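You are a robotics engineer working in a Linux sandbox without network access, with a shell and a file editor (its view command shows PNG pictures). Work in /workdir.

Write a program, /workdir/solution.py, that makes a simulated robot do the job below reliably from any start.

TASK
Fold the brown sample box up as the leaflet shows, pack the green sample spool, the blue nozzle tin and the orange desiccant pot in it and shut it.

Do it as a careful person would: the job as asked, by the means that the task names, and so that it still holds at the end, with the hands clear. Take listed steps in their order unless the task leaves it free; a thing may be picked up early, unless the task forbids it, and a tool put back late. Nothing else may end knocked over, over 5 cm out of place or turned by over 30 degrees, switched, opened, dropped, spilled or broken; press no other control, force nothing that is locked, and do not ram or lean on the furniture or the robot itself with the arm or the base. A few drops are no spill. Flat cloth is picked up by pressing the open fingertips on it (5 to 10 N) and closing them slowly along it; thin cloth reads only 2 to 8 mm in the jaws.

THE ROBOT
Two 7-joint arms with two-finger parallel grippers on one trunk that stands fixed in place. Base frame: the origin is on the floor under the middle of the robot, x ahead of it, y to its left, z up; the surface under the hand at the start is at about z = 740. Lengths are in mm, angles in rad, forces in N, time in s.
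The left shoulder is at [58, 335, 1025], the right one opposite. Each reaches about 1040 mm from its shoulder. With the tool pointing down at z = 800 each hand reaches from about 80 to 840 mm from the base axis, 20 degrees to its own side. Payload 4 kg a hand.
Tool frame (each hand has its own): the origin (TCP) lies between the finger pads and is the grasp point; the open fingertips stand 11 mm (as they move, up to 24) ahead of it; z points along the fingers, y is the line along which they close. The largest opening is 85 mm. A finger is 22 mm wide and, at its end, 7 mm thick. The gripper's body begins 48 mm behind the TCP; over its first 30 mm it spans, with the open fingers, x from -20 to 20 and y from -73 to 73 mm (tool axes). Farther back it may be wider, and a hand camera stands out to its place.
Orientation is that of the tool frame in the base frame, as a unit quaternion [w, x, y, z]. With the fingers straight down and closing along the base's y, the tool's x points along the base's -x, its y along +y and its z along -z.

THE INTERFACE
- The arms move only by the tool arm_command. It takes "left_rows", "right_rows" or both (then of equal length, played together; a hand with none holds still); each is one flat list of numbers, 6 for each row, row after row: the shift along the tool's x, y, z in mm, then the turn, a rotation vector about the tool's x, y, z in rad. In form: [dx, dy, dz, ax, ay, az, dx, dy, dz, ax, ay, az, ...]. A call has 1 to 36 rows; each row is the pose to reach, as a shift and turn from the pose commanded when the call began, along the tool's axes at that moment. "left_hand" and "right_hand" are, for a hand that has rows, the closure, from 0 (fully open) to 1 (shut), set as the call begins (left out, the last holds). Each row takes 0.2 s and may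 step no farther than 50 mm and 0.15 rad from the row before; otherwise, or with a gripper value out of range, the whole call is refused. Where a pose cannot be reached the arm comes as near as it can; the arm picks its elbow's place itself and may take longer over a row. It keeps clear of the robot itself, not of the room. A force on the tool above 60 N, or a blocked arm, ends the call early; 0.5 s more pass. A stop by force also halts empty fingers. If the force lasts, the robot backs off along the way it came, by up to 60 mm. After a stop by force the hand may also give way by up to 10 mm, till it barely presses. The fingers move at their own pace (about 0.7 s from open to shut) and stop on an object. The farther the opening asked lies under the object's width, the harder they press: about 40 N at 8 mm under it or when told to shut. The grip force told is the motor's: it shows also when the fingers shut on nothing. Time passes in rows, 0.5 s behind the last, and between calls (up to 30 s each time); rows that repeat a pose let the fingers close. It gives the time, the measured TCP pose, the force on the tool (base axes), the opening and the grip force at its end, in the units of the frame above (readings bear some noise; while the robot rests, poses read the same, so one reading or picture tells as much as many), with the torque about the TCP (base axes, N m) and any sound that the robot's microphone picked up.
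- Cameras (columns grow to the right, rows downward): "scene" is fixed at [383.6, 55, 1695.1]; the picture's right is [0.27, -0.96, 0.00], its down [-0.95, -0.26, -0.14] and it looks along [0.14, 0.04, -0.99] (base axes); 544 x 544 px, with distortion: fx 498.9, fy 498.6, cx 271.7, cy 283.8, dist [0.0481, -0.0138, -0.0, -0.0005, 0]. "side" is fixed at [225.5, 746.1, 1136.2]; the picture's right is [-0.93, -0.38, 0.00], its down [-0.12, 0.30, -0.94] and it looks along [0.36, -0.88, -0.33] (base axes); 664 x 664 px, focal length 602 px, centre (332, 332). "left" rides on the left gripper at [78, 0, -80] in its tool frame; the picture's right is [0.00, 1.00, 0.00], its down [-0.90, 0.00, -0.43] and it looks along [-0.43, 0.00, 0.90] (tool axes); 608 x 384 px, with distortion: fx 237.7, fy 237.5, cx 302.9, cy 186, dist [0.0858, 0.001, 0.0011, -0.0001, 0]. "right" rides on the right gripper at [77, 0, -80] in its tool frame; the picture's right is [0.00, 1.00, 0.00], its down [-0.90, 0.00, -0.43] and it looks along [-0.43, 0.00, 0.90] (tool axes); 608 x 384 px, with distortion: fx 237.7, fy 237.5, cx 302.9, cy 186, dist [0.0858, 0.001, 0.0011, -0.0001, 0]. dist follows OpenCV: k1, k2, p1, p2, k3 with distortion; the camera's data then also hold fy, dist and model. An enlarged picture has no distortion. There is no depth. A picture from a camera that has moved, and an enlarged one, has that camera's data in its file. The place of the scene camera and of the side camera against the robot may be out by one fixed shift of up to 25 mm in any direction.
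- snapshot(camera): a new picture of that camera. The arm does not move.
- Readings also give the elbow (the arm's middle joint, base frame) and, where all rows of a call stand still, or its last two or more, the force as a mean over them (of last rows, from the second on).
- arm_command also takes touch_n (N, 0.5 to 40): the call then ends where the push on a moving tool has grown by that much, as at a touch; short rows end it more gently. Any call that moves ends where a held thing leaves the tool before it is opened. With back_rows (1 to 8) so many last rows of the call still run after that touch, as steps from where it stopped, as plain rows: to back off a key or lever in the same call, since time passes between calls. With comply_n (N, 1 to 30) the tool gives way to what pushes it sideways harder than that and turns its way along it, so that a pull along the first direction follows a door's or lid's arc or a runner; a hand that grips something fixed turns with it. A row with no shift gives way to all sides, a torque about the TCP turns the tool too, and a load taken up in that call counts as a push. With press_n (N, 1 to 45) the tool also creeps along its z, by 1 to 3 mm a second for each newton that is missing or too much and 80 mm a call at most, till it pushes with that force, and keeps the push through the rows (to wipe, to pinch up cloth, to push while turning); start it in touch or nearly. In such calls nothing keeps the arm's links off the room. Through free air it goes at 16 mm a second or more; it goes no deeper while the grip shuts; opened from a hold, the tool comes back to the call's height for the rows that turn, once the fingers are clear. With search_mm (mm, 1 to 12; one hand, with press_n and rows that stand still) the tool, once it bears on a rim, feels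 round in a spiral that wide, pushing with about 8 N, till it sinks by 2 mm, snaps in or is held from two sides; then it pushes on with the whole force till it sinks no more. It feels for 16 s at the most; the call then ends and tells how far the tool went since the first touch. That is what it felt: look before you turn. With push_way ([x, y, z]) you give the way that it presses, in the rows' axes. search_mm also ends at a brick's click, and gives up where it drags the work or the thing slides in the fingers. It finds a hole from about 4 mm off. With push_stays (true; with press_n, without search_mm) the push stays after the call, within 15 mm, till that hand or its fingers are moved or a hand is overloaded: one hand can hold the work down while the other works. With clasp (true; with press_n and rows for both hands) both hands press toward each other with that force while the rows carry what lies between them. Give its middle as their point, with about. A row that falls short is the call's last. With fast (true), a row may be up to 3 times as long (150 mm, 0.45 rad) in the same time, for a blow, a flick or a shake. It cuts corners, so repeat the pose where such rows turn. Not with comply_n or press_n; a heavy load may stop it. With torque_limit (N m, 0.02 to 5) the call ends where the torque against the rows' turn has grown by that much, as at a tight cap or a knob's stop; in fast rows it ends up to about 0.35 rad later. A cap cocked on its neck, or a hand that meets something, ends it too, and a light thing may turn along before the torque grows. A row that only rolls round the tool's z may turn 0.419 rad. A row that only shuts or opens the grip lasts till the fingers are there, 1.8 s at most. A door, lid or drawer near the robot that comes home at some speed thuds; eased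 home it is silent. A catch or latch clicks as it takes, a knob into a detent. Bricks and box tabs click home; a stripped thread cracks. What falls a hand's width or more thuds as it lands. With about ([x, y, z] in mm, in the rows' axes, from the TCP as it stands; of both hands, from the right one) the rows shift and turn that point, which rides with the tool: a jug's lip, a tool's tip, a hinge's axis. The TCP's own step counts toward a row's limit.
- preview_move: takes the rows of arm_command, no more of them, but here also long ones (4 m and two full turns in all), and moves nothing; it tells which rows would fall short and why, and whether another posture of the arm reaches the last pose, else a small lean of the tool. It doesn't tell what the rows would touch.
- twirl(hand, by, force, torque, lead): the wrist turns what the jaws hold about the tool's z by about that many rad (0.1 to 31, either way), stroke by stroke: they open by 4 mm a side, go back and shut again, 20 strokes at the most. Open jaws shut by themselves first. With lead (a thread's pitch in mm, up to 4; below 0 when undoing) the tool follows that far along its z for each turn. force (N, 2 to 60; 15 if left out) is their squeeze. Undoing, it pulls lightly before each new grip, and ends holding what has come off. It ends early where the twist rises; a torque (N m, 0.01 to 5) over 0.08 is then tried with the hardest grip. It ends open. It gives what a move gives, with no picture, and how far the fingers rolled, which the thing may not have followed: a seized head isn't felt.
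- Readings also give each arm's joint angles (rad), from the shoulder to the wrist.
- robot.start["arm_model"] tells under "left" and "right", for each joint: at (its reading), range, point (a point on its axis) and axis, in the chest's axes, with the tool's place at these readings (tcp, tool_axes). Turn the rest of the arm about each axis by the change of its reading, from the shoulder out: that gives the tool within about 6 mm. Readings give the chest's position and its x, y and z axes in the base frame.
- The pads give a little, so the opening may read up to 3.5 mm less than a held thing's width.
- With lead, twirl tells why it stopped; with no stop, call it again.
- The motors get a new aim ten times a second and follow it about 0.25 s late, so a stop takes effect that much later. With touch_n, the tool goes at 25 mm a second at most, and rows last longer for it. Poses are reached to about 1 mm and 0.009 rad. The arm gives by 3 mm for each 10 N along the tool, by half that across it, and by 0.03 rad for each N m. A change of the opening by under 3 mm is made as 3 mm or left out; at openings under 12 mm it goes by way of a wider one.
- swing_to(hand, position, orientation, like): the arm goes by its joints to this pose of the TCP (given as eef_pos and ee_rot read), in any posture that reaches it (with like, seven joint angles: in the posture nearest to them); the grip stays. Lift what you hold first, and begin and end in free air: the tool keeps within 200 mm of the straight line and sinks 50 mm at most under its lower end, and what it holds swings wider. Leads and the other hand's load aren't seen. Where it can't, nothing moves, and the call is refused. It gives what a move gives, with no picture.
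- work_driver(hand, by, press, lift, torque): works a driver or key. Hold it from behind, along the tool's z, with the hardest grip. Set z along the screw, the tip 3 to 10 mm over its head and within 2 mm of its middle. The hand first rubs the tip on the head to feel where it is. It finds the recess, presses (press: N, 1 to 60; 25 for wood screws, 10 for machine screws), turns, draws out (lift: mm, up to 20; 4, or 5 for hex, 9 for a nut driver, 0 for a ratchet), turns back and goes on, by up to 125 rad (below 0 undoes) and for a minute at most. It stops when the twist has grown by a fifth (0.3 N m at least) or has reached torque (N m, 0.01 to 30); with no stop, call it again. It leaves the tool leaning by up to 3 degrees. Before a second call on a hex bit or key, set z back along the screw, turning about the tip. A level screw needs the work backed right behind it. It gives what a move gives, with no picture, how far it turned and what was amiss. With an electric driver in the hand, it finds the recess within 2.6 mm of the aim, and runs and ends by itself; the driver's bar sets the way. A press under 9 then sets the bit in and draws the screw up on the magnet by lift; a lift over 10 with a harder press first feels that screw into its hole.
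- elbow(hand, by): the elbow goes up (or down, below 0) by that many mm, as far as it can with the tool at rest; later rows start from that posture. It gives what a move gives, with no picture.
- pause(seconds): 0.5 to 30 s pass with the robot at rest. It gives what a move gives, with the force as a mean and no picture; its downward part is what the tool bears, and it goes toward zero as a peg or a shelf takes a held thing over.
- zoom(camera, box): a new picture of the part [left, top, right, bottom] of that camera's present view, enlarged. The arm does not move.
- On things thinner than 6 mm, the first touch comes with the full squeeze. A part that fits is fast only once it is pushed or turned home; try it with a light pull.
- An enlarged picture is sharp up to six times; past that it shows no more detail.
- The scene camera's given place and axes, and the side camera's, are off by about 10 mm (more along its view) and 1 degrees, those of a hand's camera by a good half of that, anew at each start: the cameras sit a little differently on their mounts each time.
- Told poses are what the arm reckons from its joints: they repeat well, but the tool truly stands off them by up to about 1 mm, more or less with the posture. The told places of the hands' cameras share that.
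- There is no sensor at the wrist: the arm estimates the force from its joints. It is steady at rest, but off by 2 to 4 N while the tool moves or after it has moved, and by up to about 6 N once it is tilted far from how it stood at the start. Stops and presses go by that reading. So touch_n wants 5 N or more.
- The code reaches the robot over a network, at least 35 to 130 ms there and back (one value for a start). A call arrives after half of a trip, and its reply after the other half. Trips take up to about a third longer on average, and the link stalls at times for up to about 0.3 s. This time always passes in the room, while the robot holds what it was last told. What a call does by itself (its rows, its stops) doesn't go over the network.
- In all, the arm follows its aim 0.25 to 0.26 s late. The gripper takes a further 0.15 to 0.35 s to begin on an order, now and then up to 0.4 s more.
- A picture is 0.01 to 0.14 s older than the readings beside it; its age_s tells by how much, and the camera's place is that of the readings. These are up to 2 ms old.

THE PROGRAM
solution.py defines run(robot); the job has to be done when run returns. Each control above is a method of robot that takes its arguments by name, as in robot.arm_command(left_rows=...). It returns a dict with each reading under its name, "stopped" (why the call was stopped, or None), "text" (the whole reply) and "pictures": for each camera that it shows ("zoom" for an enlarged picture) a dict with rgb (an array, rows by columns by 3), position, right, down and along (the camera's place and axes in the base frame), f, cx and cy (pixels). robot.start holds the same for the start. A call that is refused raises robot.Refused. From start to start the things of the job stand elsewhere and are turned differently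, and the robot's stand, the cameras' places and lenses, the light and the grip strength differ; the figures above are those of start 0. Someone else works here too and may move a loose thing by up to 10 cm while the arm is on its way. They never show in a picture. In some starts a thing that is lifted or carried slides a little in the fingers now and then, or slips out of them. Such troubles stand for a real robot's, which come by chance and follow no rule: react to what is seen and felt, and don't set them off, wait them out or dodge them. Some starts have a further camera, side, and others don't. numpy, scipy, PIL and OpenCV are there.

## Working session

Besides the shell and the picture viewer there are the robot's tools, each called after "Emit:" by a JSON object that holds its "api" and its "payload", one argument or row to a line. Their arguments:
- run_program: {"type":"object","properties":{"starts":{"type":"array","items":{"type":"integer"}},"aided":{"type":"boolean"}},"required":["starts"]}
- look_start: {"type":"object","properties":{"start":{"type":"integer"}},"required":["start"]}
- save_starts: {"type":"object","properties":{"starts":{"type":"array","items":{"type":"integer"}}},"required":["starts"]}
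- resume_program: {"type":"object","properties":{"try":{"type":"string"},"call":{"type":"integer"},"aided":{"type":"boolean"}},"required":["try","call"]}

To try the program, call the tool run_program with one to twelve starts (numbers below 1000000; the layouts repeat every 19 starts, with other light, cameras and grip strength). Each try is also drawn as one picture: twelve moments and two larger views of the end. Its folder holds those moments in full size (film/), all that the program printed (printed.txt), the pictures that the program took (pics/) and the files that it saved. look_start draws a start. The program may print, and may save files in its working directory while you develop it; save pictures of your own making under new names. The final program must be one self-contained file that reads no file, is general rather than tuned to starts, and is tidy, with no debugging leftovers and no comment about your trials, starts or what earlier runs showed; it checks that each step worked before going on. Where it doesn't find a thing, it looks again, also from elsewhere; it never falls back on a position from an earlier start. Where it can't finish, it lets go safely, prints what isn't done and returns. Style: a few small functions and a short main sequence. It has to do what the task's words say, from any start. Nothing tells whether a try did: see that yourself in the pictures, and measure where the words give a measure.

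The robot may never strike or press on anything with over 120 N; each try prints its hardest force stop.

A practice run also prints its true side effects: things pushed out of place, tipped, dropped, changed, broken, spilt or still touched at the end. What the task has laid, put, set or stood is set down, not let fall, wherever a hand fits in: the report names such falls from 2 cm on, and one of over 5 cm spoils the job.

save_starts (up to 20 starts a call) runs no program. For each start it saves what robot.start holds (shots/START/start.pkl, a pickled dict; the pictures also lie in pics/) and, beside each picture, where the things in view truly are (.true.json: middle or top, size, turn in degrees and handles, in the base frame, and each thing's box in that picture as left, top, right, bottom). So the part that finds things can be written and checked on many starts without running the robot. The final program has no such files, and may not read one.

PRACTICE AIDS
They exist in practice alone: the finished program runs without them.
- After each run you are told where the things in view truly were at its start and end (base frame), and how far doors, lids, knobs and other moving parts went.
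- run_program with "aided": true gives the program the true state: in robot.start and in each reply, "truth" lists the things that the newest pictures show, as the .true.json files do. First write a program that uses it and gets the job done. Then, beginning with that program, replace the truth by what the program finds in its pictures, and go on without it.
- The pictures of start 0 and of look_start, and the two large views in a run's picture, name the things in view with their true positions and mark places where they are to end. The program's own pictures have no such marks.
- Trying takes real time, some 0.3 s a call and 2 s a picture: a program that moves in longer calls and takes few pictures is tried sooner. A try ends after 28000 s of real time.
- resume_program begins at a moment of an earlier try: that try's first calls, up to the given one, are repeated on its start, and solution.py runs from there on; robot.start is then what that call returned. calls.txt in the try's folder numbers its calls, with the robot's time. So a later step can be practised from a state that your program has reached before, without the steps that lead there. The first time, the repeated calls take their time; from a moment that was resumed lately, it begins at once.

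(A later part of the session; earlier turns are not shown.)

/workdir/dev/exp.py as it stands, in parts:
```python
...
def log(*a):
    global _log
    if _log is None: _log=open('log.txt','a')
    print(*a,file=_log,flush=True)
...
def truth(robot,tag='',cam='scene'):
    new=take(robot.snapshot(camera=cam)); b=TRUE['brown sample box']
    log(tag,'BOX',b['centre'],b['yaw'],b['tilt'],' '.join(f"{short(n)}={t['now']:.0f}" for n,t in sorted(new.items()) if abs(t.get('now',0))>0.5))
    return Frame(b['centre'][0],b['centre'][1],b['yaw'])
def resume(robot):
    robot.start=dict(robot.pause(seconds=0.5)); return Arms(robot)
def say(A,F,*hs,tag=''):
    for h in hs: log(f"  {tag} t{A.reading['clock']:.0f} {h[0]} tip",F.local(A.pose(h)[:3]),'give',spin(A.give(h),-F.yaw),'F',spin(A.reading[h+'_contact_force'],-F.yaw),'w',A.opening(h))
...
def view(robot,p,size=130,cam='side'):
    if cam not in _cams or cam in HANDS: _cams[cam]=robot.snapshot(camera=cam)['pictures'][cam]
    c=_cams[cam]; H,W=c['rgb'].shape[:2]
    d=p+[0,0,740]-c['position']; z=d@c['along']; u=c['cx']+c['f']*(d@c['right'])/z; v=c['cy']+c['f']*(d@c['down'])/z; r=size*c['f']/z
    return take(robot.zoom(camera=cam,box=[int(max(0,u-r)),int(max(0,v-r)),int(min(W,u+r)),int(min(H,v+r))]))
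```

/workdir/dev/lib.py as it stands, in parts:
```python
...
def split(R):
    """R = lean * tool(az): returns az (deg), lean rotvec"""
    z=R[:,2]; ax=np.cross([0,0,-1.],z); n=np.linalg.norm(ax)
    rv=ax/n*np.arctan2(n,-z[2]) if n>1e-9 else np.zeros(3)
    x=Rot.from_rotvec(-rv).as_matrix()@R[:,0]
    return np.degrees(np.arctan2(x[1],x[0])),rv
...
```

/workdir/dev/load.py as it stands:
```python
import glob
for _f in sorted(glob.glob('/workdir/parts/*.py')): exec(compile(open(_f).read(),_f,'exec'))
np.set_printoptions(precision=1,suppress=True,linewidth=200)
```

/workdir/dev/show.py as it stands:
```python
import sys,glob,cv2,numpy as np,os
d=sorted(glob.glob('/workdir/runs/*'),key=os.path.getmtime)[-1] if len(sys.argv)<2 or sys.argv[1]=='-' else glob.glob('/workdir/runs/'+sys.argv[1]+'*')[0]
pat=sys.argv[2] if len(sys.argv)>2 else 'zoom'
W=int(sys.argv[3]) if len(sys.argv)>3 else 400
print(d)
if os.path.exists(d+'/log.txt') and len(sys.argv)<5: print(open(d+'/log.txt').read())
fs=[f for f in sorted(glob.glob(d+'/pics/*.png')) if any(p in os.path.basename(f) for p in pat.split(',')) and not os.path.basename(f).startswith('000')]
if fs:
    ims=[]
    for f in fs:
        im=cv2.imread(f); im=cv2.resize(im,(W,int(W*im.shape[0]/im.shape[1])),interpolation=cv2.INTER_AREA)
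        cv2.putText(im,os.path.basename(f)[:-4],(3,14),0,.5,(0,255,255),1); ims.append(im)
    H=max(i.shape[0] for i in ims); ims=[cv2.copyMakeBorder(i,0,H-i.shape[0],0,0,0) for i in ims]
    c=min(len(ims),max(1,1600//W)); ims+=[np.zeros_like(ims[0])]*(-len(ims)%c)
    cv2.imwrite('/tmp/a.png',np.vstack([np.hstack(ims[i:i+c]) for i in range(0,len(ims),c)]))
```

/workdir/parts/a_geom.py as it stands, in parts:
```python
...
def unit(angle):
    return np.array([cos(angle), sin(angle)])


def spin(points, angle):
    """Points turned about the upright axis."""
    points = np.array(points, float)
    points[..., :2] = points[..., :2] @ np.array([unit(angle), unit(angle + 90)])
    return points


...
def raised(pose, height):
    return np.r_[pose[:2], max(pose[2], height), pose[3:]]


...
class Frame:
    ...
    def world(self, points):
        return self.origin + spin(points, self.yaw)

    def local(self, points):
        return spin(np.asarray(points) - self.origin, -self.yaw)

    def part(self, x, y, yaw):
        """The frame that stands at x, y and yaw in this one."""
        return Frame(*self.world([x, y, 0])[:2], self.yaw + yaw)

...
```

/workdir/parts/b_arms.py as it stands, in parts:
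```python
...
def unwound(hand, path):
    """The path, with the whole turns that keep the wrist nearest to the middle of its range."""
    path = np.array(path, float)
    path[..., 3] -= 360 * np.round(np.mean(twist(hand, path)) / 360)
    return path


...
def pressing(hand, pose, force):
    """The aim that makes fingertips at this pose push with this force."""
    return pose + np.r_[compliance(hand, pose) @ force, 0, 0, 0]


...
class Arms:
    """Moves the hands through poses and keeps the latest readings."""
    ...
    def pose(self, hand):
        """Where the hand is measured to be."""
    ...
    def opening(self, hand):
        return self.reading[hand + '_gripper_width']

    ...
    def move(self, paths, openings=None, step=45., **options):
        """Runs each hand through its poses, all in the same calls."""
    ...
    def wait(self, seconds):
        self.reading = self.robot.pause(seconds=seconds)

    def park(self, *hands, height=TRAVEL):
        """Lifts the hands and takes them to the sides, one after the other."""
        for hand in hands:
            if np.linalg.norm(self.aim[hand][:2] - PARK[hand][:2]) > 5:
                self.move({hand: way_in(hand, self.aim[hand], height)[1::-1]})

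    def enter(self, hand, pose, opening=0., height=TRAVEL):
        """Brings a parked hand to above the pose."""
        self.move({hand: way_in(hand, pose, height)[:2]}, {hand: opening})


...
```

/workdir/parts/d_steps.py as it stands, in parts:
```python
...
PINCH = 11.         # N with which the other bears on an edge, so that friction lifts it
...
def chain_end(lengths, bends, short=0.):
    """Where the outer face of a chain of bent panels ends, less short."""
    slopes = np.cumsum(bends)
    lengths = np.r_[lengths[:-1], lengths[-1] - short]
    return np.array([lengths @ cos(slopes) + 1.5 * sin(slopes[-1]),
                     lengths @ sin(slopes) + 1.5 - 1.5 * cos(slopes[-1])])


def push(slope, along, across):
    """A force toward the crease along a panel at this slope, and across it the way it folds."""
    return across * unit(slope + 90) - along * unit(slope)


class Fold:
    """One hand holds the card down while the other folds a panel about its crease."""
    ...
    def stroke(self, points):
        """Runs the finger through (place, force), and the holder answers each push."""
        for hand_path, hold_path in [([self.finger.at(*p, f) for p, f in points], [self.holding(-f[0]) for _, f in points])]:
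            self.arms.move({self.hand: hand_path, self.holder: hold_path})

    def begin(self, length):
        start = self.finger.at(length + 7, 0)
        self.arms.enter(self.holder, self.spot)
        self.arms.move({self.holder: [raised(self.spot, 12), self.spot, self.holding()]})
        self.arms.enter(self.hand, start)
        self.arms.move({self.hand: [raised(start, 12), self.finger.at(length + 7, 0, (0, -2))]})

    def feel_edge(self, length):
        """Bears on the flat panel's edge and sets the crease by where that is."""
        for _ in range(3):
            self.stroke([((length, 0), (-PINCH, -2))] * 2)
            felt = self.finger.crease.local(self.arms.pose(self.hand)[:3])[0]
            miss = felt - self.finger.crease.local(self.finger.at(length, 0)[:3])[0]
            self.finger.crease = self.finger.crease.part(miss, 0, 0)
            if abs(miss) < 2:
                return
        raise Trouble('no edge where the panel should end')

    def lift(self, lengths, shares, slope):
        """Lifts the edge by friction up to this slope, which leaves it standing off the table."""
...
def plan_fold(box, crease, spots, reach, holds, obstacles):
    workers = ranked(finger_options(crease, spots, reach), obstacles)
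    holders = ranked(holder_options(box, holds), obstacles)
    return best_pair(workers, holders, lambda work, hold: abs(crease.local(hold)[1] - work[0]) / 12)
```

Emit:
{"api": "resume_program", "payload": {
  "try": "028_start10",
  "call": 83,
  "aided": true
}}

```text
start 10: the program crashed; ended at 196 s after 22 calls; force stops 0; side effects: kit box is still touched; kit box front is still touched; kit box inner is still touched; picture: runs/031_start10/film.png
truly, at the start (base frame, mm): brown sample box middle [417.0, 4.0, 741.0], turned -88.0 degrees; green sample spool middle [490.0, 235.0, 752.0], turned 70.0 degrees; brown sample box inside top [419.0, 4.0, 743.0], turned -88.0 degrees; blue nozzle tin middle [339.0, -200.0, 750.0], turned 106.0 degrees; orange desiccant pot middle [449.0, -205.0, 754.0], turned -25.0 degrees; brown sample box left back ear middle [502.0, 119.0, 741.0], turned to 0.0 degrees (shut 90.0, open 0.0); brown sample box left lid wing middle [590.0, 112.0, 741.0], turned to 0.0 degrees (shut 90.0, open 0.0); brown sample box left side middle [413.0, 116.0, 741.0], turned to 0.0 degrees (shut 90.0, open 0.0); brown sample box right back ear middle [510.0, -105.0, 741.0], turned to 0.0 degrees (shut 90.0, open 0.0); brown sample box back wall middle [507.0, 7.0, 741.0], turned to -0.0 degrees (shut 90.0, open 0.0); brown sample box lid middle [591.0, 10.0, 741.0], turned to -0.0 degrees (shut 90.0, open 0.0); brown sample box right side middle [421.0, -108.0, 741.0], turned to 0.0 degrees (shut 90.0, open 0.0); brown sample box right lid wing middle [597.0, -92.0, 741.0], turned to 0.0 degrees (shut 90.0, open 0.0); brown sample box lid flap middle [671.0, 13.0, 741.0], turned to 0.0 degrees (shut 90.0,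 open 0.0); brown sample box right front ear middle [329.0, -111.0, 741.0], turned to -0.0 degrees (shut 90.0, open 0.0); brown sample box left front ear middle [322.0, 113.0, 741.0], turned to -0.0 degrees (shut 90.0, open 0.0)
truly, at the end (base frame, mm): brown sample box middle [414.0, 2.0, 742.0], turned -88.0 degrees; green sample spool middle [490.0, 235.0, 752.0], turned 70.0 degrees; brown sample box inside top [415.0, 2.0, 743.0], turned -88.0 degrees; blue nozzle tin middle [339.0, -200.0, 750.0], turned 106.0 degrees; orange desiccant pot middle [449.0, -205.0, 754.0], turned -25.0 degrees; brown sample box inner wall middle [351.0, 1.0, 766.0], turned to 120.8 degrees (shut 90.0, open 0.0); brown sample box front wall middle [345.0, 0.0, 762.0], turned to 90.6 degrees (shut 90.0, open 0.0); brown sample box wall top middle [348.0, 1.0, 784.0], turned to 58.4 degrees (shut 90.0, open 0.0); brown sample box left back ear middle [480.0, 73.0, 763.0], turned to 84.8 degrees (shut 90.0, open 0.0); brown sample box back wall middle [503.0, 5.0, 742.0], turned to 0.0 degrees (shut 90.0, open 0.0); brown sample box left front ear middle [346.0, 67.0, 763.0], turned to 89.9 degrees (shut 90.0, open 0.0); brown sample box left side middle [411.0, 95.0, 762.0], turned to 87.3 degrees (shut 90.0, open 0.0); brown sample box right back ear middle [483.0, -65.0, 763.0], turned to 84.8 degrees (shut 90.0, open 0.0); brown sample box right side middle [416.0, -90.0, 762.0], turned to 87.3 degrees (shut 90.0, open 0.0); brown sample box lid middle [588.0, 7.0, 742.0], turned to -0.0 degrees (shut 90.0, open 0.0); brown sample box left lid wing middle [588.0, 110.0, 742.0], turned to 0.0 degrees (shut 90.0, open 0.0)
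truly, parts that move: brown sample box left back ear turns from 90 (shut) to 0 (open) degrees: 0 at the start, 0 to 84.8 on the way, 84.8 at the end; brown sample box left lid wing turns from 90 (shut) to 0 (open) degrees: 0 at the start, 0 to 0 on the way, 0 at the end; brown sample box left side turns from 90 (shut) to 0 (open) degrees: 0 at the start, 0 to 87.3 on the way, 87.3 at the end; brown sample box right back ear turns from 90 (shut) to 0 (open) degrees: 0 at the start, 0 to 84.8 on the way, 84.8 at the end; brown sample box back wall turns from 90 (shut) to 0 (open) degrees: -0 at the start, -0 to 0.2 on the way, 0 at the end; brown sample box lid turns from 90 (shut) to 0 (open) degrees: -0 at the start, -0.1 to -0 on the way, -0 at the end; brown sample box right side turns from 90 (shut) to 0 (open) degrees: 0 at the start, 0 to 87.3 on the way, 87.3 at the end; brown sample box right lid wing turns from 90 (shut) to 0 (open) degrees: 0 at the start, 0 to 0 on the way, 0 at the end
Traceback (most recent call last):
  File "solution.py", line 36, in run
    pinch(12,24,30); pinch(4,20,30); pinch(0,15,30); pinch(0,10,30); pinch(0,6,30)
                                     ~~~~~^^^^^^^^^
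  File "solution.py", line 35, in pinch
    A.move({h:[pressing(h,unwound(h,C.pose([1.5-max(w,10)/2,0,z],hd)),[0,0,-dn])]*4},{h:w}); say(A,F,h); log([l for l in A.reading['text'].split('\n') if 'ound' in l or 'click' in l],A.reading[h+'_gripper_force']); truth(robot,f'w{w}'); view(robot,F.world([0,-69,30]),100)
    ~~~~~~^^^^^^^^^^^^^^^^^^^^^^^^^^^^^^^^^^^^^^^^^^^^^^^^^^^^^^^^^^^^^^^^^^^^^^^^^^^^^^^^^
  File "/workdir/parts/b_arms.py", line 123, in move
    raise Trouble(self.reading['stopped'] or 'a pose is out of reach')
load.Trouble: stopped in row 4 (right hand): the held thing left the tool; the commanded pose is now the measured one
```

```bash
cd /workdir && python dev/show.py - zoom 400
```

```text
/workdir/runs/031_start10
 BOX [417.0, 3.0, 742.0] -88.0 0 iw=7 LBE=85 LFE=84 LS=77 RBE=85 RFE=84 RS=77
right -90 left [467.9  34.8   4.4   2.   10.    0.3]
   t190 r tip [  0.1 -54.6  21.7] give [-4.5 14.2 13.7] F [-4.  17.3 22.7] w 42.5
[] 13.9
w12 BOX [415.0, 3.0, 741.0] -88.0 0 fw=88 iw=104 LBE=85 LFE=89 LS=82 RBE=85 RFE=89 RS=82 top=30
   t192 r tip [  0.3 -57.2  15.7] give [-4.2 12.5 11.6] F [-5.  15.9 19.7] w 40.1
[] 13.2
w4 BOX [414.0, 3.0, 741.0] -88.0 0 fw=89 iw=109 LBE=85 LFE=89 LS=84 RBE=85 RS=84 top=41
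```

```bash
cd /workdir
sed -i 's/(0, -2))\]})/(0, -5))]})/; s/(-PINCH, -2))/(-PINCH, -5))/' parts/d_steps.py && cat > solution.py <<'EOF'
import sys; sys.path.insert(0,'/workdir/dev')
from exp import *
def run(robot):
    A=Arms(robot); A.park('left','right',height=200); F=truth(robot)
    obs=np.array([[490,235,12,30],[339,-200,10,35],[449,-205,14,20.]])
    L=41.3
    for name,C,holds,tests in (('left side',F.part(-91.5,0,180),[(50,y) for y in (-30,0,30)],[(135,4,2),(135,4,6),(135,4,15),(135,4,30),(135,4,2),(135,4,2)]),('right side',F.part(91.5,0,0),[(-50,y) for y in (-30,0,30)],[(135,4,6),(140,8,6),(145,12,6),(150,18,6),(150,25,6)])):
        plan=plan_fold(F,C,(0,-30,30),[(L+7,0),(-30,20)],holds,obs); log([p[:3] for p in plan])
        f=Fold(A,C,plan); f.begin(L); h=f.hand
        f.lift([L],[1],60); truth(robot,'lifted')
        first=15
        for top,force,hold in tests:
            pts=[]
            for s in np.linspace(first,top,10):
                place=chain_end([L],[s])-[0,9] if s<90 else chain_end([L],[s],8)
                pts.append((np.maximum(place,[-np.inf,1]),push(s,4*max(0,cos(s)),4 if s<top-5 else force)))
            f.stroke(pts); A.wait(hold); say(A,F,h); truth(robot,f'{top} {force} {hold} in'); view(robot,C.world([0,0,20]),110)
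            f.stroke([(p,(0,0)) for p,_ in pts[:2:-1]]+[((30,30),(0,0))]); A.wait(1); truth(robot,'  out'); first=60
        A.park(h); A.move({f.holder:[f.spot]}); A.park(f.holder); F=truth(robot)
EOF
```

```text
(no output)
```

Emit:
{"api": "run_program", "payload": {
  "starts": [10],
  "aided": true
}}

```text
start 10: the program ran to its end; ended at 239 s after 109 calls; force stops 0; side effects: none; picture: runs/032_start10/film.png
truly, at the start (base frame, mm): brown sample box middle [417.0, 4.0, 741.0], turned -88.0 degrees; green sample spool middle [490.0, 235.0, 752.0], turned 70.0 degrees; brown sample box inside top [419.0, 4.0, 743.0], turned -88.0 degrees; blue nozzle tin middle [339.0, -200.0, 750.0], turned 106.0 degrees; orange desiccant pot middle [449.0, -205.0, 754.0], turned -25.0 degrees; brown sample box left back ear middle [502.0, 119.0, 741.0], turned to 0.0 degrees (shut 90.0, open 0.0); brown sample box left lid wing middle [590.0, 112.0, 741.0], turned to 0.0 degrees (shut 90.0, open 0.0); brown sample box left side middle [413.0, 116.0, 741.0], turned to 0.0 degrees (shut 90.0, open 0.0); brown sample box right back ear middle [510.0, -105.0, 741.0], turned to 0.0 degrees (shut 90.0, open 0.0); brown sample box back wall middle [507.0, 7.0, 741.0], turned to -0.0 degrees (shut 90.0, open 0.0); brown sample box lid middle [591.0, 10.0, 741.0], turned to -0.0 degrees (shut 90.0, open 0.0); brown sample box right side middle [421.0, -108.0, 741.0], turned to 0.0 degrees (shut 90.0, open 0.0); brown sample box right lid wing middle [597.0, -92.0, 741.0], turned to 0.0 degrees (shut 90.0, open 0.0); brown sample box lid flap middle [671.0, 13.0, 741.0], turned to 0.0 degrees (shut 90.0, open 0.0); brown sample box right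 front ear middle [329.0, -111.0, 741.0], turned to -0.0 degrees (shut 90.0, open 0.0); brown sample box left front ear middle [322.0, 113.0, 741.0], turned to -0.0 degrees (shut 90.0, open 0.0)
truly, at the end (base frame, mm): brown sample box middle [417.0, 3.0, 741.0], turned -88.0 degrees; green sample spool middle [490.0, 235.0, 752.0], turned 70.0 degrees; brown sample box inside top [418.0, 3.0, 743.0], turned -88.0 degrees; blue nozzle tin middle [339.0, -200.0, 750.0], turned 106.0 degrees; orange desiccant pot middle [449.0, -205.0, 754.0], turned -25.0 degrees; yellow cloth middle [512.0, 529.0, 758.0], its own corners [[441.0, 600.0, 743.0], [511.0, 522.0, 743.0], [637.0, 484.0, 743.0], [444.0, 516.0, 743.0]], 25% lying open; planet carrier middle [569.0, -546.0, 758.0], turned -81.0 degrees; brown sample box right front ear middle [329.0, -112.0, 742.0], turned to 0.0 degrees (shut 90.0, open 0.0); brown sample box left front ear middle [322.0, 94.0, 762.0], turned to -1.0 degrees (shut 90.0, open 0.0); brown sample box left side middle [413.0, 97.0, 762.0], turned to 81.3 degrees (shut 90.0, open 0.0); brown sample box right side middle [420.0, -109.0, 742.0], turned to 1.1 degrees (shut 90.0, open 0.0); ring gear middle [529.0, -672.0, 754.0], turned -108.0 degrees; brown sample box left back ear middle [502.0, 101.0, 762.0], turned to -1.0 degrees (shut 90.0, open 0.0); brown sample box right back ear middle [509.0, -106.0, 742.0], turned to 0.2 degrees (shut 90.0, open 0.0); brown sample box left lid wing middle [590.0, 111.0, 742.0], turned to 0.0 degrees (shut 90.0, open 0.0); brown sample box right lid wing middle [597.0, -93.0, 742.0], turned to 0.0 degrees (shut 90.0, open 0.0)
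truly, parts that move: brown sample box left back ear turns from 90 (shut) to 0 (open) degrees: 0 at the start, -4.7 to 0.1 on the way, -1 at the end; brown sample box left lid wing turns from 90 (shut) to 0 (open) degrees: 0 at the start, 0 to 0 on the way, 0 at the end; brown sample box left side turns from 90 (shut) to 0 (open) degrees: 0 at the start, 0 to 136.6 on the way, 81.3 at the end; brown sample box right back ear turns from 90 (shut) to 0 (open) degrees: 0 at the start, 0 to 0.2 on the way, 0.2 at the end; brown sample box back wall turns from 90 (shut) to 0 (open) degrees: -0 at the start, -0 to 0.2 on the way, 0 at the end; brown sample box lid turns from 90 (shut) to 0 (open) degrees: -0 at the start, -0.1 to -0 on the way, -0.1 at the end; brown sample box right side turns from 90 (shut) to 0 (open) degrees: 0 at the start, 0 to 1.1 on the way, 1.1 at the end; brown sample box right lid wing turns from 90 (shut) to 0 (open) degrees: 0 at the start, 0 to 0 on the way, 0 at the end
```

```bash
cd /workdir && python dev/show.py - zoom 400
```

```text
/workdir/runs/032_start10
 BOX [417.0, 4.0, 741.0] -88.0 0 
[(np.float64(3.5209119703634144), 'left', (0, 0, (0, 0))), (np.float64(2.334027484605838), 'right', array([418.7, -46. ,   2.5]))]
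lifted BOX [417.0, 4.0, 741.0] -88.0 0 LS=2
   t39 l tip [-73.5   0.4  30.5] give [4.3 0.7 5.5] F [ 3.2 -1.4 12.5] w 0.0
135 4 2 in BOX [417.0, 4.0, 741.0] -88.0 0 LBE=-2 LFE=-2 LS=135
  out BOX [417.0, 4.0, 741.0] -88.0 0 LBE=-1 LFE=-1 LS=76
   t52 l tip [-78.9   0.3  25.8] give [-1.1  0.6  0.8] F [-3.4  2.2  4. ] w 0.0
135 4 6 in BOX [417.0, 4.0, 741.0] -88.0 0 LBE=-3 LFE=-3 LS=136
  out BOX [417.0, 4.0, 741.0] -88.0 0 LBE=-1 LFE=-1 LS=81
   t75 l tip [-78.9  -0.   25.9] give [-1.1  0.3  0.9] F [-3.8  0.   6. ] w 0.0
135 4 15 in BOX [417.0, 4.0, 741.0] -88.0 0 LBE=-4 LFE=-4 LS=136
  out BOX [417.0, 4.0, 741.0] -88.0 0 LBE=-1 LFE=-1 LS=81
   t112 l tip [-78.8  -0.   25.8] give [-1.   0.3  0.8] F [-3.5  0.9  6.1] w 0.0
135 4 30 in BOX [417.0, 4.0, 741.0] -88.0 0 LBE=-5 LFE=-5 LS=137
  out BOX [417.0, 4.0, 741.0] -88.0 0 LBE=-1 LFE=-1 LS=81
   t122 l tip [-78.7  -0.   25.9] give [-0.9  0.3  0.9] F [-3.5  0.1  6. ] w 0.0
135 4 2 in BOX [417.0, 4.0, 741.0] -88.0 0 LBE=-5 LFE=-5 LS=137
  out BOX [417.0, 4.0, 741.0] -88.0 0 LBE=-1 LFE=-1 LS=81
   t131 l tip [-78.9  -0.2  26. ] give [-1.1  0.1  1. ] F [-3.6 -1.1  4. ] w 0.0
135 4 2 in BOX [417.0, 4.0, 741.0] -88.0 0 LBE=-4 LFE=-4 LS=136
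  out BOX [417.0, 4.0, 741.0] -88.0 0 LBE=-1 LFE=-1 LS=81
 BOX [417.0, 4.0, 741.0] -88.0 0 LBE=-1 LFE=-1 LS=81
[(np.float64(3.4267317342620975), 'right', (0, 0, (0, 0))), (np.float64(2.299557320561149), 'left', array([415.3,  54. ,   2.5]))]
lifted BOX [417.0, 3.0, 741.0] -88.0 0 LBE=-1 LFE=-1 LS=81
   t173 r tip [78.1 -0.4 25.4] give [ 0.3 -0.   0.5] F [-0.6  1.2  2.5] w 0.0
135 4 6 in BOX [417.0, 3.0, 741.0] -88.0 0 LBE=-1 LFE=-1 LS=81 RS=1
  out BOX [417.0, 3.0, 741.0] -88.0 0 LBE=-1 LFE=-1 LS=81 RS=1
   t187 r tip [74.5 -0.7 21.6] give [0.1 0.2 0.2] F [ 0.3 -0.5  0.3] w 0.0
140 8 6 in BOX [417.0, 3.0, 741.0] -88.0 0 LBE=-1 LFE=-1 LS=81 RS=1
  out BOX [417.0, 3.0, 741.0] -88.0 0 LBE=-1 LFE=-1 LS=81 RS=1
   t200 r tip [71.4 -1.7 17.4] give [-0.3 -0.3  0. ] F [-0.4  0.8  1.3] w 0.0
145 12 6 in BOX [417.0, 3.0, 741.0] -88.0 0 LBE=-1 LFE=-1 LS=81 RS=1
  out BOX [417.0, 3.0, 741.0] -88.0 0 LBE=-1 LFE=-1 LS=81 RS=1
   t214 r tip [69.1 -2.2 12.5] give [0.1 0.1 0.3] F [ 0.3  0.3 -0.3] w 0.0
150 18 6 in BOX [417.0, 2.0, 741.0] -88.0 0 LBE=-1 LFE=-1 LS=81 RS=1
  out BOX [417.0, 2.0, 741.0] -88.0 0 LBE=-1 LFE=-1 LS=81 RS=1
   t227 r tip [66.8 -2.9  9.6] give [-0.3  0.3  0.2] F [-2.3  0.3  1.2] w 0.0
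150 25 6 in BOX [417.0, 1.0, 741.0] -88.0 0 LBE=-1 LFE=-1 LS=81 RS=1
  out BOX [417.0, 1.0, 741.0] -88.0 0 LBE=-1 LFE=-1 LS=81 RS=1
 BOX [417.0, 3.0, 741.0] -88.0 0 LBE=-1 LFE=-1 LS=81 RS=1
```

```bash
cd /workdir && cat runs/027_start10/log.txt; sed -n 1,22p runs/032_start10/calls.txt
```

```text
 BOX [417.0, 4.0, 741.0] -88.0 0 
[(np.float64(2.098192949384899), 'left', (0, 180, (0, 0))), (np.float64(2.5807140245974454), 'right', array([418.4, -36. ,   2.5]))]
left side (0, 0, 2, 11) z -0.2 touch [51.8  0.6 -0.1] F [11.3 -0.9  4.8] up 8.8 angle 12.4 edge z 8.9
left side (0, 0, 5, 11) z -0.3 touch [51.8  0.2 -0.1] F [10.9 -2.2  6.6] up 8.5 angle 12.0 edge z 8.6
left side (0, 1, 0, 11) z 1.1 touch [51.9  0.2  1.5] F [11.  -1.3  1.1] up 11.7 angle 0.7 edge z 0.5
left side (0, 1.5, 0, 11) z 2.0 touch [51.8 -0.2  1.6] F [12.5 -0.7  2.3] up 12.5 angle 1.3 edge z 0.9
left side (0, 2, 0, 11) z 2.0 touch [52. -0.  2.] F [12.2 -0.2  0.8] up 13.6 angle 1.3 edge z 0.9
left side (0, 2.5, 0, 11) z 2.7 touch [52.1 -0.3  2.5] F [13.4 -1.9  2. ] up 14.0 angle 1.0 edge z 0.7
left side (0, 0, 5, 7) z -0.1 touch [52.3 -0.1 -0.2] F [ 7.9 -1.9  8.2] up 8.8 angle 13.5 edge z 9.6
left side (0, 0, 5, 5) z -0.2 touch [52.5 -0.2 -0.2] F [6.9 0.7 6.6] up 10.9 angle 0.3 edge z 0.2
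left side (-4, 0, 5, 11) z 0.6 touch [52.4 -0.   0.6] F [12.5 -0.4  7.1] up 9.1 angle 12.0 edge z 8.6
left side (-8, 0, 5, 11) z 1.1 touch [52.7 -0.1  1.4] F [11.4 -1.4  5. ] up 10.3 angle 12.3 edge z 8.8
left side (-14, 0, 5, 11) z 2.3 touch [52.7 -0.5  2.6] F [10.1 -0.5  5.2] up 11.7 angle 13.2 edge z 9.4
1 2.5 s arm_command
2 4.8 s arm_command
3 4.8 s snapshot
4 9.9 s arm_command
5 13.3 s arm_command
6 14.7 s arm_command
7 19.5 s arm_command
8 23.8 s arm_command
9 25.0 s arm_command
10 26.2 s arm_command
11 29.3 s arm_command
12 31.9 s pause
13 33.3 s arm_command
14 33.4 s snapshot
15 36.0 s arm_command
16 38.8 s pause
17 38.9 s snapshot
18 39.0 s snapshot
19 39.1 s zoom
20 41.4 s arm_command
21 43.0 s pause
22 43.1 s snapshot
```

```bash
cd /workdir && cat > solution.py <<'EOF'
import sys; sys.path.insert(0,'/workdir/dev')
from exp import *
def drawback(w): return 57*(cos(5.9)-np.sqrt(1-(w/114-sin(5.9))**2))
def run(robot):
    A=resume(robot); F=truth(robot)
    L=41.3; C=F.part(-91.5,0,180); h,g='left','right'
    sp=unwound(g,F.pose([65,0,2.5],0)); hold=lambda a=0: pressing(g,sp,spin([a,0,-30],C.yaw))
    A.enter(g,sp); A.move({g:[raised(sp,12),sp,hold()]})
    def jaw(out,up,force=(0,0)):
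        if w==0: p=C.pose([out+11,0,up],hd,(lean,0))
        else:
            o,u=np.array([out,up+7*sin(lean)])-w/2*unit(-lean)-drawback(w)*unit(90-lean)
            p=C.pose([o,0,u],hd,(lean,0))
        return pressing(h,unwound(h,p),spin([force[0],0,force[1]],C.yaw))
    def stroke(pts): A.move({h:[jaw(*p,f) for p,f in pts],g:[hold(-f[0]) for p,f in pts]},{h:w})
    w,hd,lean=0,0,0
    A.enter(h,jaw(L+7,0))
    for w,hd,lean,z0,N,rows in [(0,0,0,0,11,2),(0,0,0,0,11,4),(0,0,0,0,11,8),(0,0,0,0,16,2),(0,0,0,0,7,8),
          (70,90,5,0,11,2),(70,90,5,0,7,2),(70,90,5,0,5,2),(70,90,5,1,11,2),(70,90,5,1.7,11,2),(70,90,12,0,11,2),(70,90,12,0,7,2),(70,90,12,0,5,2),(70,90,12,1,11,2),(70,90,22,0,11,2),(70,90,22,0,7,2),(70,90,22,0,5,2)]:
        dn=5 if z0==0 else 0
        stroke([((L+7,25),(0,0))]*2+[((L+7,8),(0,0)),((L+7,z0),(0,-dn))]); d1=A.pose(h)-jaw(L+7,0)
        stroke([((L,z0),(-N,-dn))]*2); d2=A.pose(h)-jaw(L,0); Fo=spin(A.reading[h+'_contact_force'],-C.yaw)
        stroke([(chain_end([L],[s])+[0,z0],push(s,N,min(s/6-2,3))) for s in np.linspace(0,15,rows+1)]); d3=A.pose(h)-jaw(L,0)
        T=view(robot,C.world([L,0,0]),90,'side'); a=T.get('left side',{}).get('now')
        log((w,hd,lean,z0,N,rows),f'z {d1[2]:.1f} touch',spin(d2[:3],-C.yaw),'F',Fo,f'up {d3[2]:.1f}','angle',a, 'edge z',None if a is None else round(L*sin(a),1),'w',A.opening(h))
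        stroke([((L+7,10),(0,0)),((L+7,25),(0,0))])
EOF
```

```text
(no output)
```

Emit:
{"api": "resume_program", "payload": {
  "try": "032_start10",
  "call": 3,
  "aided": true
}}

```text
start 10: the program ran to its end; ended at 119 s after 94 calls; force stops 0; side effects: kit box is still touched; picture: runs/033_start10/film.png
truly, at the start (base frame, mm): brown sample box middle [417.0, 4.0, 741.0], turned -88.0 degrees; green sample spool middle [490.0, 235.0, 752.0], turned 70.0 degrees; brown sample box inside top [419.0, 4.0, 743.0], turned -88.0 degrees; blue nozzle tin middle [339.0, -200.0, 750.0], turned 106.0 degrees; orange desiccant pot middle [449.0, -205.0, 754.0], turned -25.0 degrees; brown sample box left back ear middle [502.0, 119.0, 741.0], turned to 0.0 degrees (shut 90.0, open 0.0); brown sample box left lid wing middle [590.0, 112.0, 741.0], turned to 0.0 degrees (shut 90.0, open 0.0); brown sample box left side middle [413.0, 116.0, 741.0], turned to 0.0 degrees (shut 90.0, open 0.0); brown sample box right back ear middle [510.0, -105.0, 741.0], turned to 0.0 degrees (shut 90.0, open 0.0); brown sample box back wall middle [507.0, 7.0, 741.0], turned to -0.0 degrees (shut 90.0, open 0.0); brown sample box lid middle [591.0, 10.0, 741.0], turned to -0.0 degrees (shut 90.0, open 0.0); brown sample box right side middle [421.0, -108.0, 741.0], turned to 0.0 degrees (shut 90.0, open 0.0); brown sample box right lid wing middle [597.0, -92.0, 741.0], turned to 0.0 degrees (shut 90.0, open 0.0); brown sample box lid flap middle [671.0, 13.0, 741.0], turned to 0.0 degrees (shut 90.0, open 0.0); brown sample box right front ear middle [329.0, -111.0, 741.0], turned to -0.0 degrees (shut 90.0, open 0.0); brown sample box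 left front ear middle [322.0, 113.0, 741.0], turned to -0.0 degrees (shut 90.0, open 0.0)
truly, at the end (base frame, mm): brown sample box middle [416.0, 4.0, 741.0], turned -88.0 degrees; green sample spool middle [490.0, 235.0, 752.0], turned 70.0 degrees; brown sample box inside top [418.0, 4.0, 743.0], turned -88.0 degrees; blue nozzle tin middle [339.0, -200.0, 750.0], turned 106.0 degrees; orange desiccant pot middle [449.0, -205.0, 754.0], turned -25.0 degrees; brown sample box right side middle [420.0, -108.0, 742.0], turned to 0.2 degrees (shut 90.0, open 0.0); brown sample box left side middle [413.0, 116.0, 742.0], turned to 0.0 degrees (shut 90.0, open 0.0); brown sample box left back ear middle [502.0, 119.0, 742.0], turned to 0.1 degrees (shut 90.0, open 0.0); brown sample box right back ear middle [509.0, -105.0, 742.0], turned to 0.2 degrees (shut 90.0, open 0.0); brown sample box right front ear middle [329.0, -111.0, 742.0], turned to 0.0 degrees (shut 90.0, open 0.0); brown sample box left front ear middle [321.0, 112.0, 742.0], turned to 0.0 degrees (shut 90.0, open 0.0); brown sample box back wall middle [506.0, 7.0, 742.0], turned to 0.2 degrees (shut 90.0, open 0.0); brown sample box front wall middle [327.0, 1.0, 742.0], turned to 0.0 degrees (shut 90.0, open 0.0); brown sample box wall top middle [303.0, 0.0, 742.0], turned to -0.0 degrees (shut 90.0, open 0.0); brown sample box inner wall middle [279.0, -1.0, 742.0], turned to -0.0 degrees (shut 90.0, open 0.0); brown sample box right lid wing middle [597.0, -92.0, 742.0], turned to 0.0 degrees (shut 90.0, open 0.0)
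truly, parts that move: brown sample box left back ear turns from 90 (shut) to 0 (open) degrees: 0 at the start, 0 to 0.1 on the way, 0.1 at the end; brown sample box left lid wing turns from 90 (shut) to 0 (open) degrees: 0 at the start, 0 to 0 on the way, -0 at the end; brown sample box left side turns from 90 (shut) to 0 (open) degrees: 0 at the start, -0.1 to 14.7 on the way, 0 at the end; brown sample box right back ear turns from 90 (shut) to 0 (open) degrees: 0 at the start, 0 to 0.2 on the way, 0.2 at the end; brown sample box back wall turns from 90 (shut) to 0 (open) degrees: -0 at the start, -0 to 0.2 on the way, 0.2 at the end; brown sample box lid turns from 90 (shut) to 0 (open) degrees: -0 at the start, -0 to -0 on the way, -0 at the end; brown sample box right side turns from 90 (shut) to 0 (open) degrees: 0 at the start, 0 to 0.2 on the way, 0.2 at the end; brown sample box right lid wing turns from 90 (shut) to 0 (open) degrees: 0 at the start, 0 to 0 on the way, 0 at the end
```

```bash
cd /workdir && python dev/show.py - zoom 400
```

```text
/workdir/runs/033_start10
 BOX [417.0, 4.0, 741.0] -88.0 0 
(0, 0, 0, 0, 11, 2) z -0.2 touch [-0.7  0.2  0. ] F [11.2 -0.3  5. ] up 9.0 angle 12.8 edge z 9.1 w 0.0
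(0, 0, 0, 0, 11, 4) z -0.2 touch [-0.7  0.7 -0.2] F [11.2  1.4  6.1] up 9.5 angle 13.4 edge z 9.6 w 0.0
(0, 0, 0, 0, 11, 8) z -0.1 touch [-0.8  0.3  0. ] F [13.1  0.3  4.5] up 9.3 angle 13.1 edge z 9.4 w 0.0
(0, 0, 0, 0, 16, 2) z -0.1 touch [-1.  -0.3  0.2] F [17.5 -2.1  6. ] up 9.2 angle 12.8 edge z 9.1 w 0.0
(0, 0, 0, 0, 7, 8) z -0.3 touch [-1.1  0.5  0. ] F [7.5 0.  2.4] up 11.9 angle 0.1 edge z 0.1 w 0.0
(70, 90, 5, 0, 11, 2) z -0.4 touch [-2.9  0.1 -1.4] F [ 8.7 -0.7  1.7] up 9.4 angle 14.7 edge z 10.5 w 72.1
(70, 90, 5, 0, 7, 2) z -0.4 touch [-2.2  1.1 -0.6] F [ 3.9 -0.5  2.9] up 12.1 angle 0.0 edge z 0.0 w 70.4
(70, 90, 5, 0, 5, 2) z -0.4 touch [-2.1  0.4 -0.7] F [ 2.2 -1.   1.4] up 12.5 angle 0.5 edge z 0.4 w 70.4
(70, 90, 5, 1, 11, 2) z 2.4 touch [-8.6 -1.4  3.1] F [-0.6 -1.9  1.1] up 13.1 angle 0.5 edge z 0.4 w 70.4
(70, 90, 5, 1.7, 11, 2) z 2.7 touch [-9.2 -1.2  4.1] F [ 0.  -2.1  1.8] up 13.9 angle 0.5 edge z 0.4 w 70.4
(70, 90, 12, 0, 11, 2) z -0.5 touch [-2.9 -0.4 -1.4] F [5.3 0.1 0.1] up 11.9 angle 0.0 edge z 0.0 w 70.4
(70, 90, 12, 0, 7, 2) z -0.6 touch [-2.4 -0.6 -0.8] F [ 3.8 -1.8  1.6] up 12.2 angle 0.0 edge z 0.0 w 70.4
(70, 90, 12, 0, 5, 2) z -0.7 touch [-3.1  0.2  0.7] F [2.2 1.2 4.9] up 12.1 angle 0.0 edge z 0.0 w 70.4
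(70, 90, 12, 1, 11, 2) z 2.3 touch [-8.  -1.8  3.5] F [-1.8 -0.1  1.4] up 13.1 angle 0.0 edge z 0.0 w 70.4
(70, 90, 22, 0, 11, 2) z -0.5 touch [-6.8 -1.4  1.3] F [ 1.2 -0.8  5.8] up 11.9 angle 0.0 edge z 0.0 w 70.4
(70, 90, 22, 0, 7, 2) z -0.4 touch [-3.9 -1.2  0.7] F [ 0.5 -0.3  3. ] up 12.0 angle 0.0 edge z 0.0 w 70.4
(70, 90, 22, 0, 5, 2) z -0.5 touch [-3.2 -1.2  0.7] F [0.3 0.3 3.6] up 12.9 angle 0.0 edge z 0.0 w 70.4
```

```bash
cd /workdir && python - <<'EOF'
s=open('solution.py').read()
s=s.replace("C=F.part(-91.5,0,180); h,g='left','right'","C=F.part(91.5,0,0); h,g='right','left'").replace("F.pose([65,0,2.5],0)","F.pose([-50,0,2.5],180)").replace("'left side'","'right side'").replace(",90,'side')",",90,'scene')")
a=s.index("[(0,0,0,0,11,2)"); b=s.index("]:",a)
s=s[:a]+"[(0,0,0,0,11,2),(0,0,0,0,11,2),(0,0,0,0,11,6),(0,0,0,0,9,2),(0,0,0,0,14,2),(0,0,0,0,18,2),(0,0,0,.7,18,2),(0,0,0,1.4,18,2),(0,0,0,1.4,24,2),(0,0,-6,0,7,2),(0,0,-6,0,9,2),(0,0,-6,0,11,2),(0,0,-12,0,7,2),(0,0,-12,0,9,2),(0,0,3,0,11,2),(0,0,3,0,18,2),(0,90,0,0,11,2),(0,90,-10,0,11,2)"+s[b:]
s=s.replace("if w==0: p=C.pose([out+11,0,up],hd,(lean,0))","if w==0: p=C.pose([out+(7 if hd else 11),0,up+(7 if hd else 11)*abs(sin(lean))],hd,(lean,0))")
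open('solution.py','w').write(s)
EOF
```

```text
(no output)
```

Emit:
{"api": "resume_program", "payload": {
  "try": "032_start10",
  "call": 3,
  "aided": true
}}

```text
start 10: the program ran to its end; ended at 117 s after 98 calls; force stops 0; side effects: kit box is still touched; picture: runs/034_start10/film.png
truly, at the start (base frame, mm): brown sample box middle [417.0, 4.0, 741.0], turned -88.0 degrees; green sample spool middle [490.0, 235.0, 752.0], turned 70.0 degrees; brown sample box inside top [419.0, 4.0, 743.0], turned -88.0 degrees; blue nozzle tin middle [339.0, -200.0, 750.0], turned 106.0 degrees; orange desiccant pot middle [449.0, -205.0, 754.0], turned -25.0 degrees; brown sample box left back ear middle [502.0, 119.0, 741.0], turned to 0.0 degrees (shut 90.0, open 0.0); brown sample box left lid wing middle [590.0, 112.0, 741.0], turned to 0.0 degrees (shut 90.0, open 0.0); brown sample box left side middle [413.0, 116.0, 741.0], turned to 0.0 degrees (shut 90.0, open 0.0); brown sample box right back ear middle [510.0, -105.0, 741.0], turned to 0.0 degrees (shut 90.0, open 0.0); brown sample box back wall middle [507.0, 7.0, 741.0], turned to -0.0 degrees (shut 90.0, open 0.0); brown sample box lid middle [591.0, 10.0, 741.0], turned to -0.0 degrees (shut 90.0, open 0.0); brown sample box right side middle [421.0, -108.0, 741.0], turned to 0.0 degrees (shut 90.0, open 0.0); brown sample box right lid wing middle [597.0, -92.0, 741.0], turned to 0.0 degrees (shut 90.0, open 0.0); brown sample box lid flap middle [671.0, 13.0, 741.0], turned to 0.0 degrees (shut 90.0, open 0.0); brown sample box right front ear middle [329.0, -111.0, 741.0], turned to -0.0 degrees (shut 90.0, open 0.0); brown sample box left front ear middle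 [322.0, 113.0, 741.0], turned to -0.0 degrees (shut 90.0, open 0.0)
truly, at the end (base frame, mm): brown sample box middle [417.0, 8.0, 741.0], turned -88.0 degrees; green sample spool middle [490.0, 235.0, 752.0], turned 70.0 degrees; brown sample box inside top [418.0, 8.0, 743.0], turned -88.0 degrees; blue nozzle tin middle [339.0, -200.0, 750.0], turned 106.0 degrees; orange desiccant pot middle [449.0, -205.0, 754.0], turned -25.0 degrees; brown sample box right side middle [421.0, -104.0, 742.0], turned to 0.4 degrees (shut 90.0, open 0.0); brown sample box left side middle [413.0, 120.0, 742.0], turned to 0.3 degrees (shut 90.0, open 0.0); brown sample box back wall middle [506.0, 11.0, 741.0], turned to 0.2 degrees (shut 90.0, open 0.0); brown sample box front wall middle [327.0, 5.0, 742.0], turned to 0.0 degrees (shut 90.0, open 0.0); brown sample box right back ear middle [510.0, -101.0, 742.0], turned to 0.4 degrees (shut 90.0, open 0.0); brown sample box right front ear middle [329.0, -107.0, 742.0], turned to 0.1 degrees (shut 90.0, open 0.0); brown sample box left back ear middle [502.0, 123.0, 742.0], turned to 0.4 degrees (shut 90.0, open 0.0); brown sample box left front ear middle [322.0, 117.0, 742.0], turned to 0.1 degrees (shut 90.0, open 0.0); brown sample box wall top middle [303.0, 4.0, 742.0], turned to -0.0 degrees (shut 90.0, open 0.0); brown sample box inner wall middle [280.0, 3.0, 742.0], turned to -0.0 degrees (shut 90.0, open 0.0); brown sample box lid middle [591.0, 14.0, 742.0], turned to -0.1 degrees (shut 90.0, open 0.0)
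truly, parts that move: brown sample box left back ear turns from 90 (shut) to 0 (open) degrees: 0 at the start, 0 to 0.4 on the way, 0.4 at the end; brown sample box left lid wing turns from 90 (shut) to 0 (open) degrees: 0 at the start, 0 to 0 on the way, -0 at the end; brown sample box left side turns from 90 (shut) to 0 (open) degrees: 0 at the start, 0 to 0.3 on the way, 0.3 at the end; brown sample box right back ear turns from 90 (shut) to 0 (open) degrees: 0 at the start, 0 to 0.4 on the way, 0.4 at the end; brown sample box back wall turns from 90 (shut) to 0 (open) degrees: -0 at the start, -0 to 0.2 on the way, 0.2 at the end; brown sample box lid turns from 90 (shut) to 0 (open) degrees: -0 at the start, -0.1 to -0 on the way, -0.1 at the end; brown sample box right side turns from 90 (shut) to 0 (open) degrees: 0 at the start, 0 to 13 on the way, 0.4 at the end; brown sample box right lid wing turns from 90 (shut) to 0 (open) degrees: 0 at the start, 0 to 0 on the way, -0 at the end
```

```bash
cd /workdir && python dev/show.py - zoom 400
```

```text
/workdir/runs/034_start10
 BOX [417.0, 4.0, 741.0] -88.0 0 
(0, 0, 0, 0, 11, 2) z -0.2 touch [-0.6  0.7  0.3] F [9.5 1.9 5.1] up 9.2 angle 13.0 edge z 9.3 w 0.0
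(0, 0, 0, 0, 11, 2) z -0.2 touch [-0.5  0.1  0.1] F [11.5 -0.8  7.4] up 9.0 angle 12.7 edge z 9.1 w 0.0
(0, 0, 0, 0, 11, 6) z 0.0 touch [-0.5  0.5  0. ] F [10.4 -1.3  5.3] up 9.0 angle 12.6 edge z 9.0 w 0.0
(0, 0, 0, 0, 9, 2) z -0.2 touch [-0.8  0.1  0. ] F [10.7 -0.4  6.2] up 9.2 angle 12.4 edge z 8.9 w 0.0
(0, 0, 0, 0, 14, 2) z -0.3 touch [-0.6  1.   0.2] F [14.1  1.5  5. ] up 8.9 angle 12.5 edge z 8.9 w 0.0
(0, 0, 0, 0, 18, 2) z 0.2 touch [-1.   0.2  0.2] F [17.8 -0.7  5.3] up 8.3 angle 11.6 edge z 8.3 w 0.0
(0, 0, 0, 0.7, 18, 2) z 1.6 touch [-13.8   1.3   3.1] F [0.8 2.1 0.9] up 12.0 angle 0.1 edge z 0.1 w 0.0
(0, 0, 0, 1.4, 18, 2) z 2.5 touch [1.2 0.7 2.2] F [17.8  0.8  2.1] up 12.9 angle 1.2 edge z 0.9 w 0.0
(0, 0, 0, 1.4, 24, 2) z 2.3 touch [-1.3  0.9  2.8] F [24.5  0.9  3.9] up 12.4 angle 1.0 edge z 0.7 w 0.0
(0, 0, -6, 0, 7, 2) z -0.1 touch [-2.2  0.2 -0.1] F [3.9 0.5 4.3] up 11.8 angle 0.5 edge z 0.4 w 0.0
(0, 0, -6, 0, 9, 2) z -0.1 touch [-3.   0.4 -0. ] F [4.8 1.3 5.1] up 12.2 angle 0.0 edge z 0.0 w 0.0
(0, 0, -6, 0, 11, 2) z -0.1 touch [-3.3  0.4 -0. ] F [5.8 0.5 4.4] up 11.4 angle 0.2 edge z 0.1 w 0.0
(0, 0, -12, 0, 7, 2) z -0.3 touch [-3.1  0.1 -0.2] F [2.3 0.3 3.6] up 11.5 angle 1.1 edge z 0.8 w 0.0
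(0, 0, -12, 0, 9, 2) z -0.2 touch [-3.1  0.3 -0. ] F [4.4 0.  5.5] up 11.6 angle 0.6 edge z 0.4 w 0.0
(0, 0, 3, 0, 11, 2) z -0.0 touch [-4.  -0.2 -0.1] F [5.4 0.1 3.8] up 11.2 angle 0.0 edge z 0.0 w 0.0
(0, 0, 3, 0, 18, 2) z 0.1 touch [-4.3  0.1  0.1] F [12.3 -1.   4.7] up 9.1 angle 12.4 edge z 8.9 w 0.0
(0, 90, 0, 0, 11, 2) z -0.1 touch [-5.9  0.5  0. ] F [3.6 0.7 4.5] up 11.5 angle 0.5 edge z 0.4 w 0.0
(0, 90, -10, 0, 11, 2) z -0.8 touch [-5.6 -0.3 -0.6] F [2.9 0.6 1. ] up 12.1 angle 0.4 edge z 0.3 w 0.0
```

```bash
cd /workdir && grep -n "\-5)" parts/d_steps.py; cat > solution.py <<'EOF'
import sys; sys.path.insert(0,'/workdir/dev')
from exp import *
def run(robot):
    A=resume(robot); F=truth(robot)
    obs=np.array([[490,235,12,30],[339,-200,10,35],[449,-205,14,20.]])
    L=41.3; C=F.part(91.5,0,0)
    plan=plan_fold(F,C,(0,-30,30),[(L+7,0),(-30,20)],[(-50,y) for y in (-30,0,30)],obs); log([p[:3] for p in plan],plan[1][3])
    f=Fold(A,C,plan); f.begin(L); h=f.hand; say(A,F,h,f.holder)
    for top in (15,15,30,45,60):
        f.feel_edge(L); say(A,F,h,f.holder); log(F.local(f.finger.crease.origin))
        pts=[(chain_end([L],[s]), push(s, PINCH, min(s / 6 - 2, 3))) for s in np.arange(0, top + 1, 7.5)]
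        t=A.reading['clock']; f.stroke(pts); say(A,F,h); log(A.reading['clock']-t, len(pts), A.reading['text'][:200].split('\n')[0])
        T=view(robot,C.world([L,0,0]),90,'scene'); log(top,T.get('right side',{}).get('now'))
        f.stroke([((L+7,pts[-1][0][1]),(0,0)),((L+7,8),(0,0)),((L+7,0),(0,-5))]); truth(robot)
EOF
```

```text
56:        self.arms.move({self.hand: [raised(start, 12), self.finger.at(length + 7, 0, (0, -5))]})
61:            self.stroke([((length, 0), (-PINCH, -5))] * 2)
```

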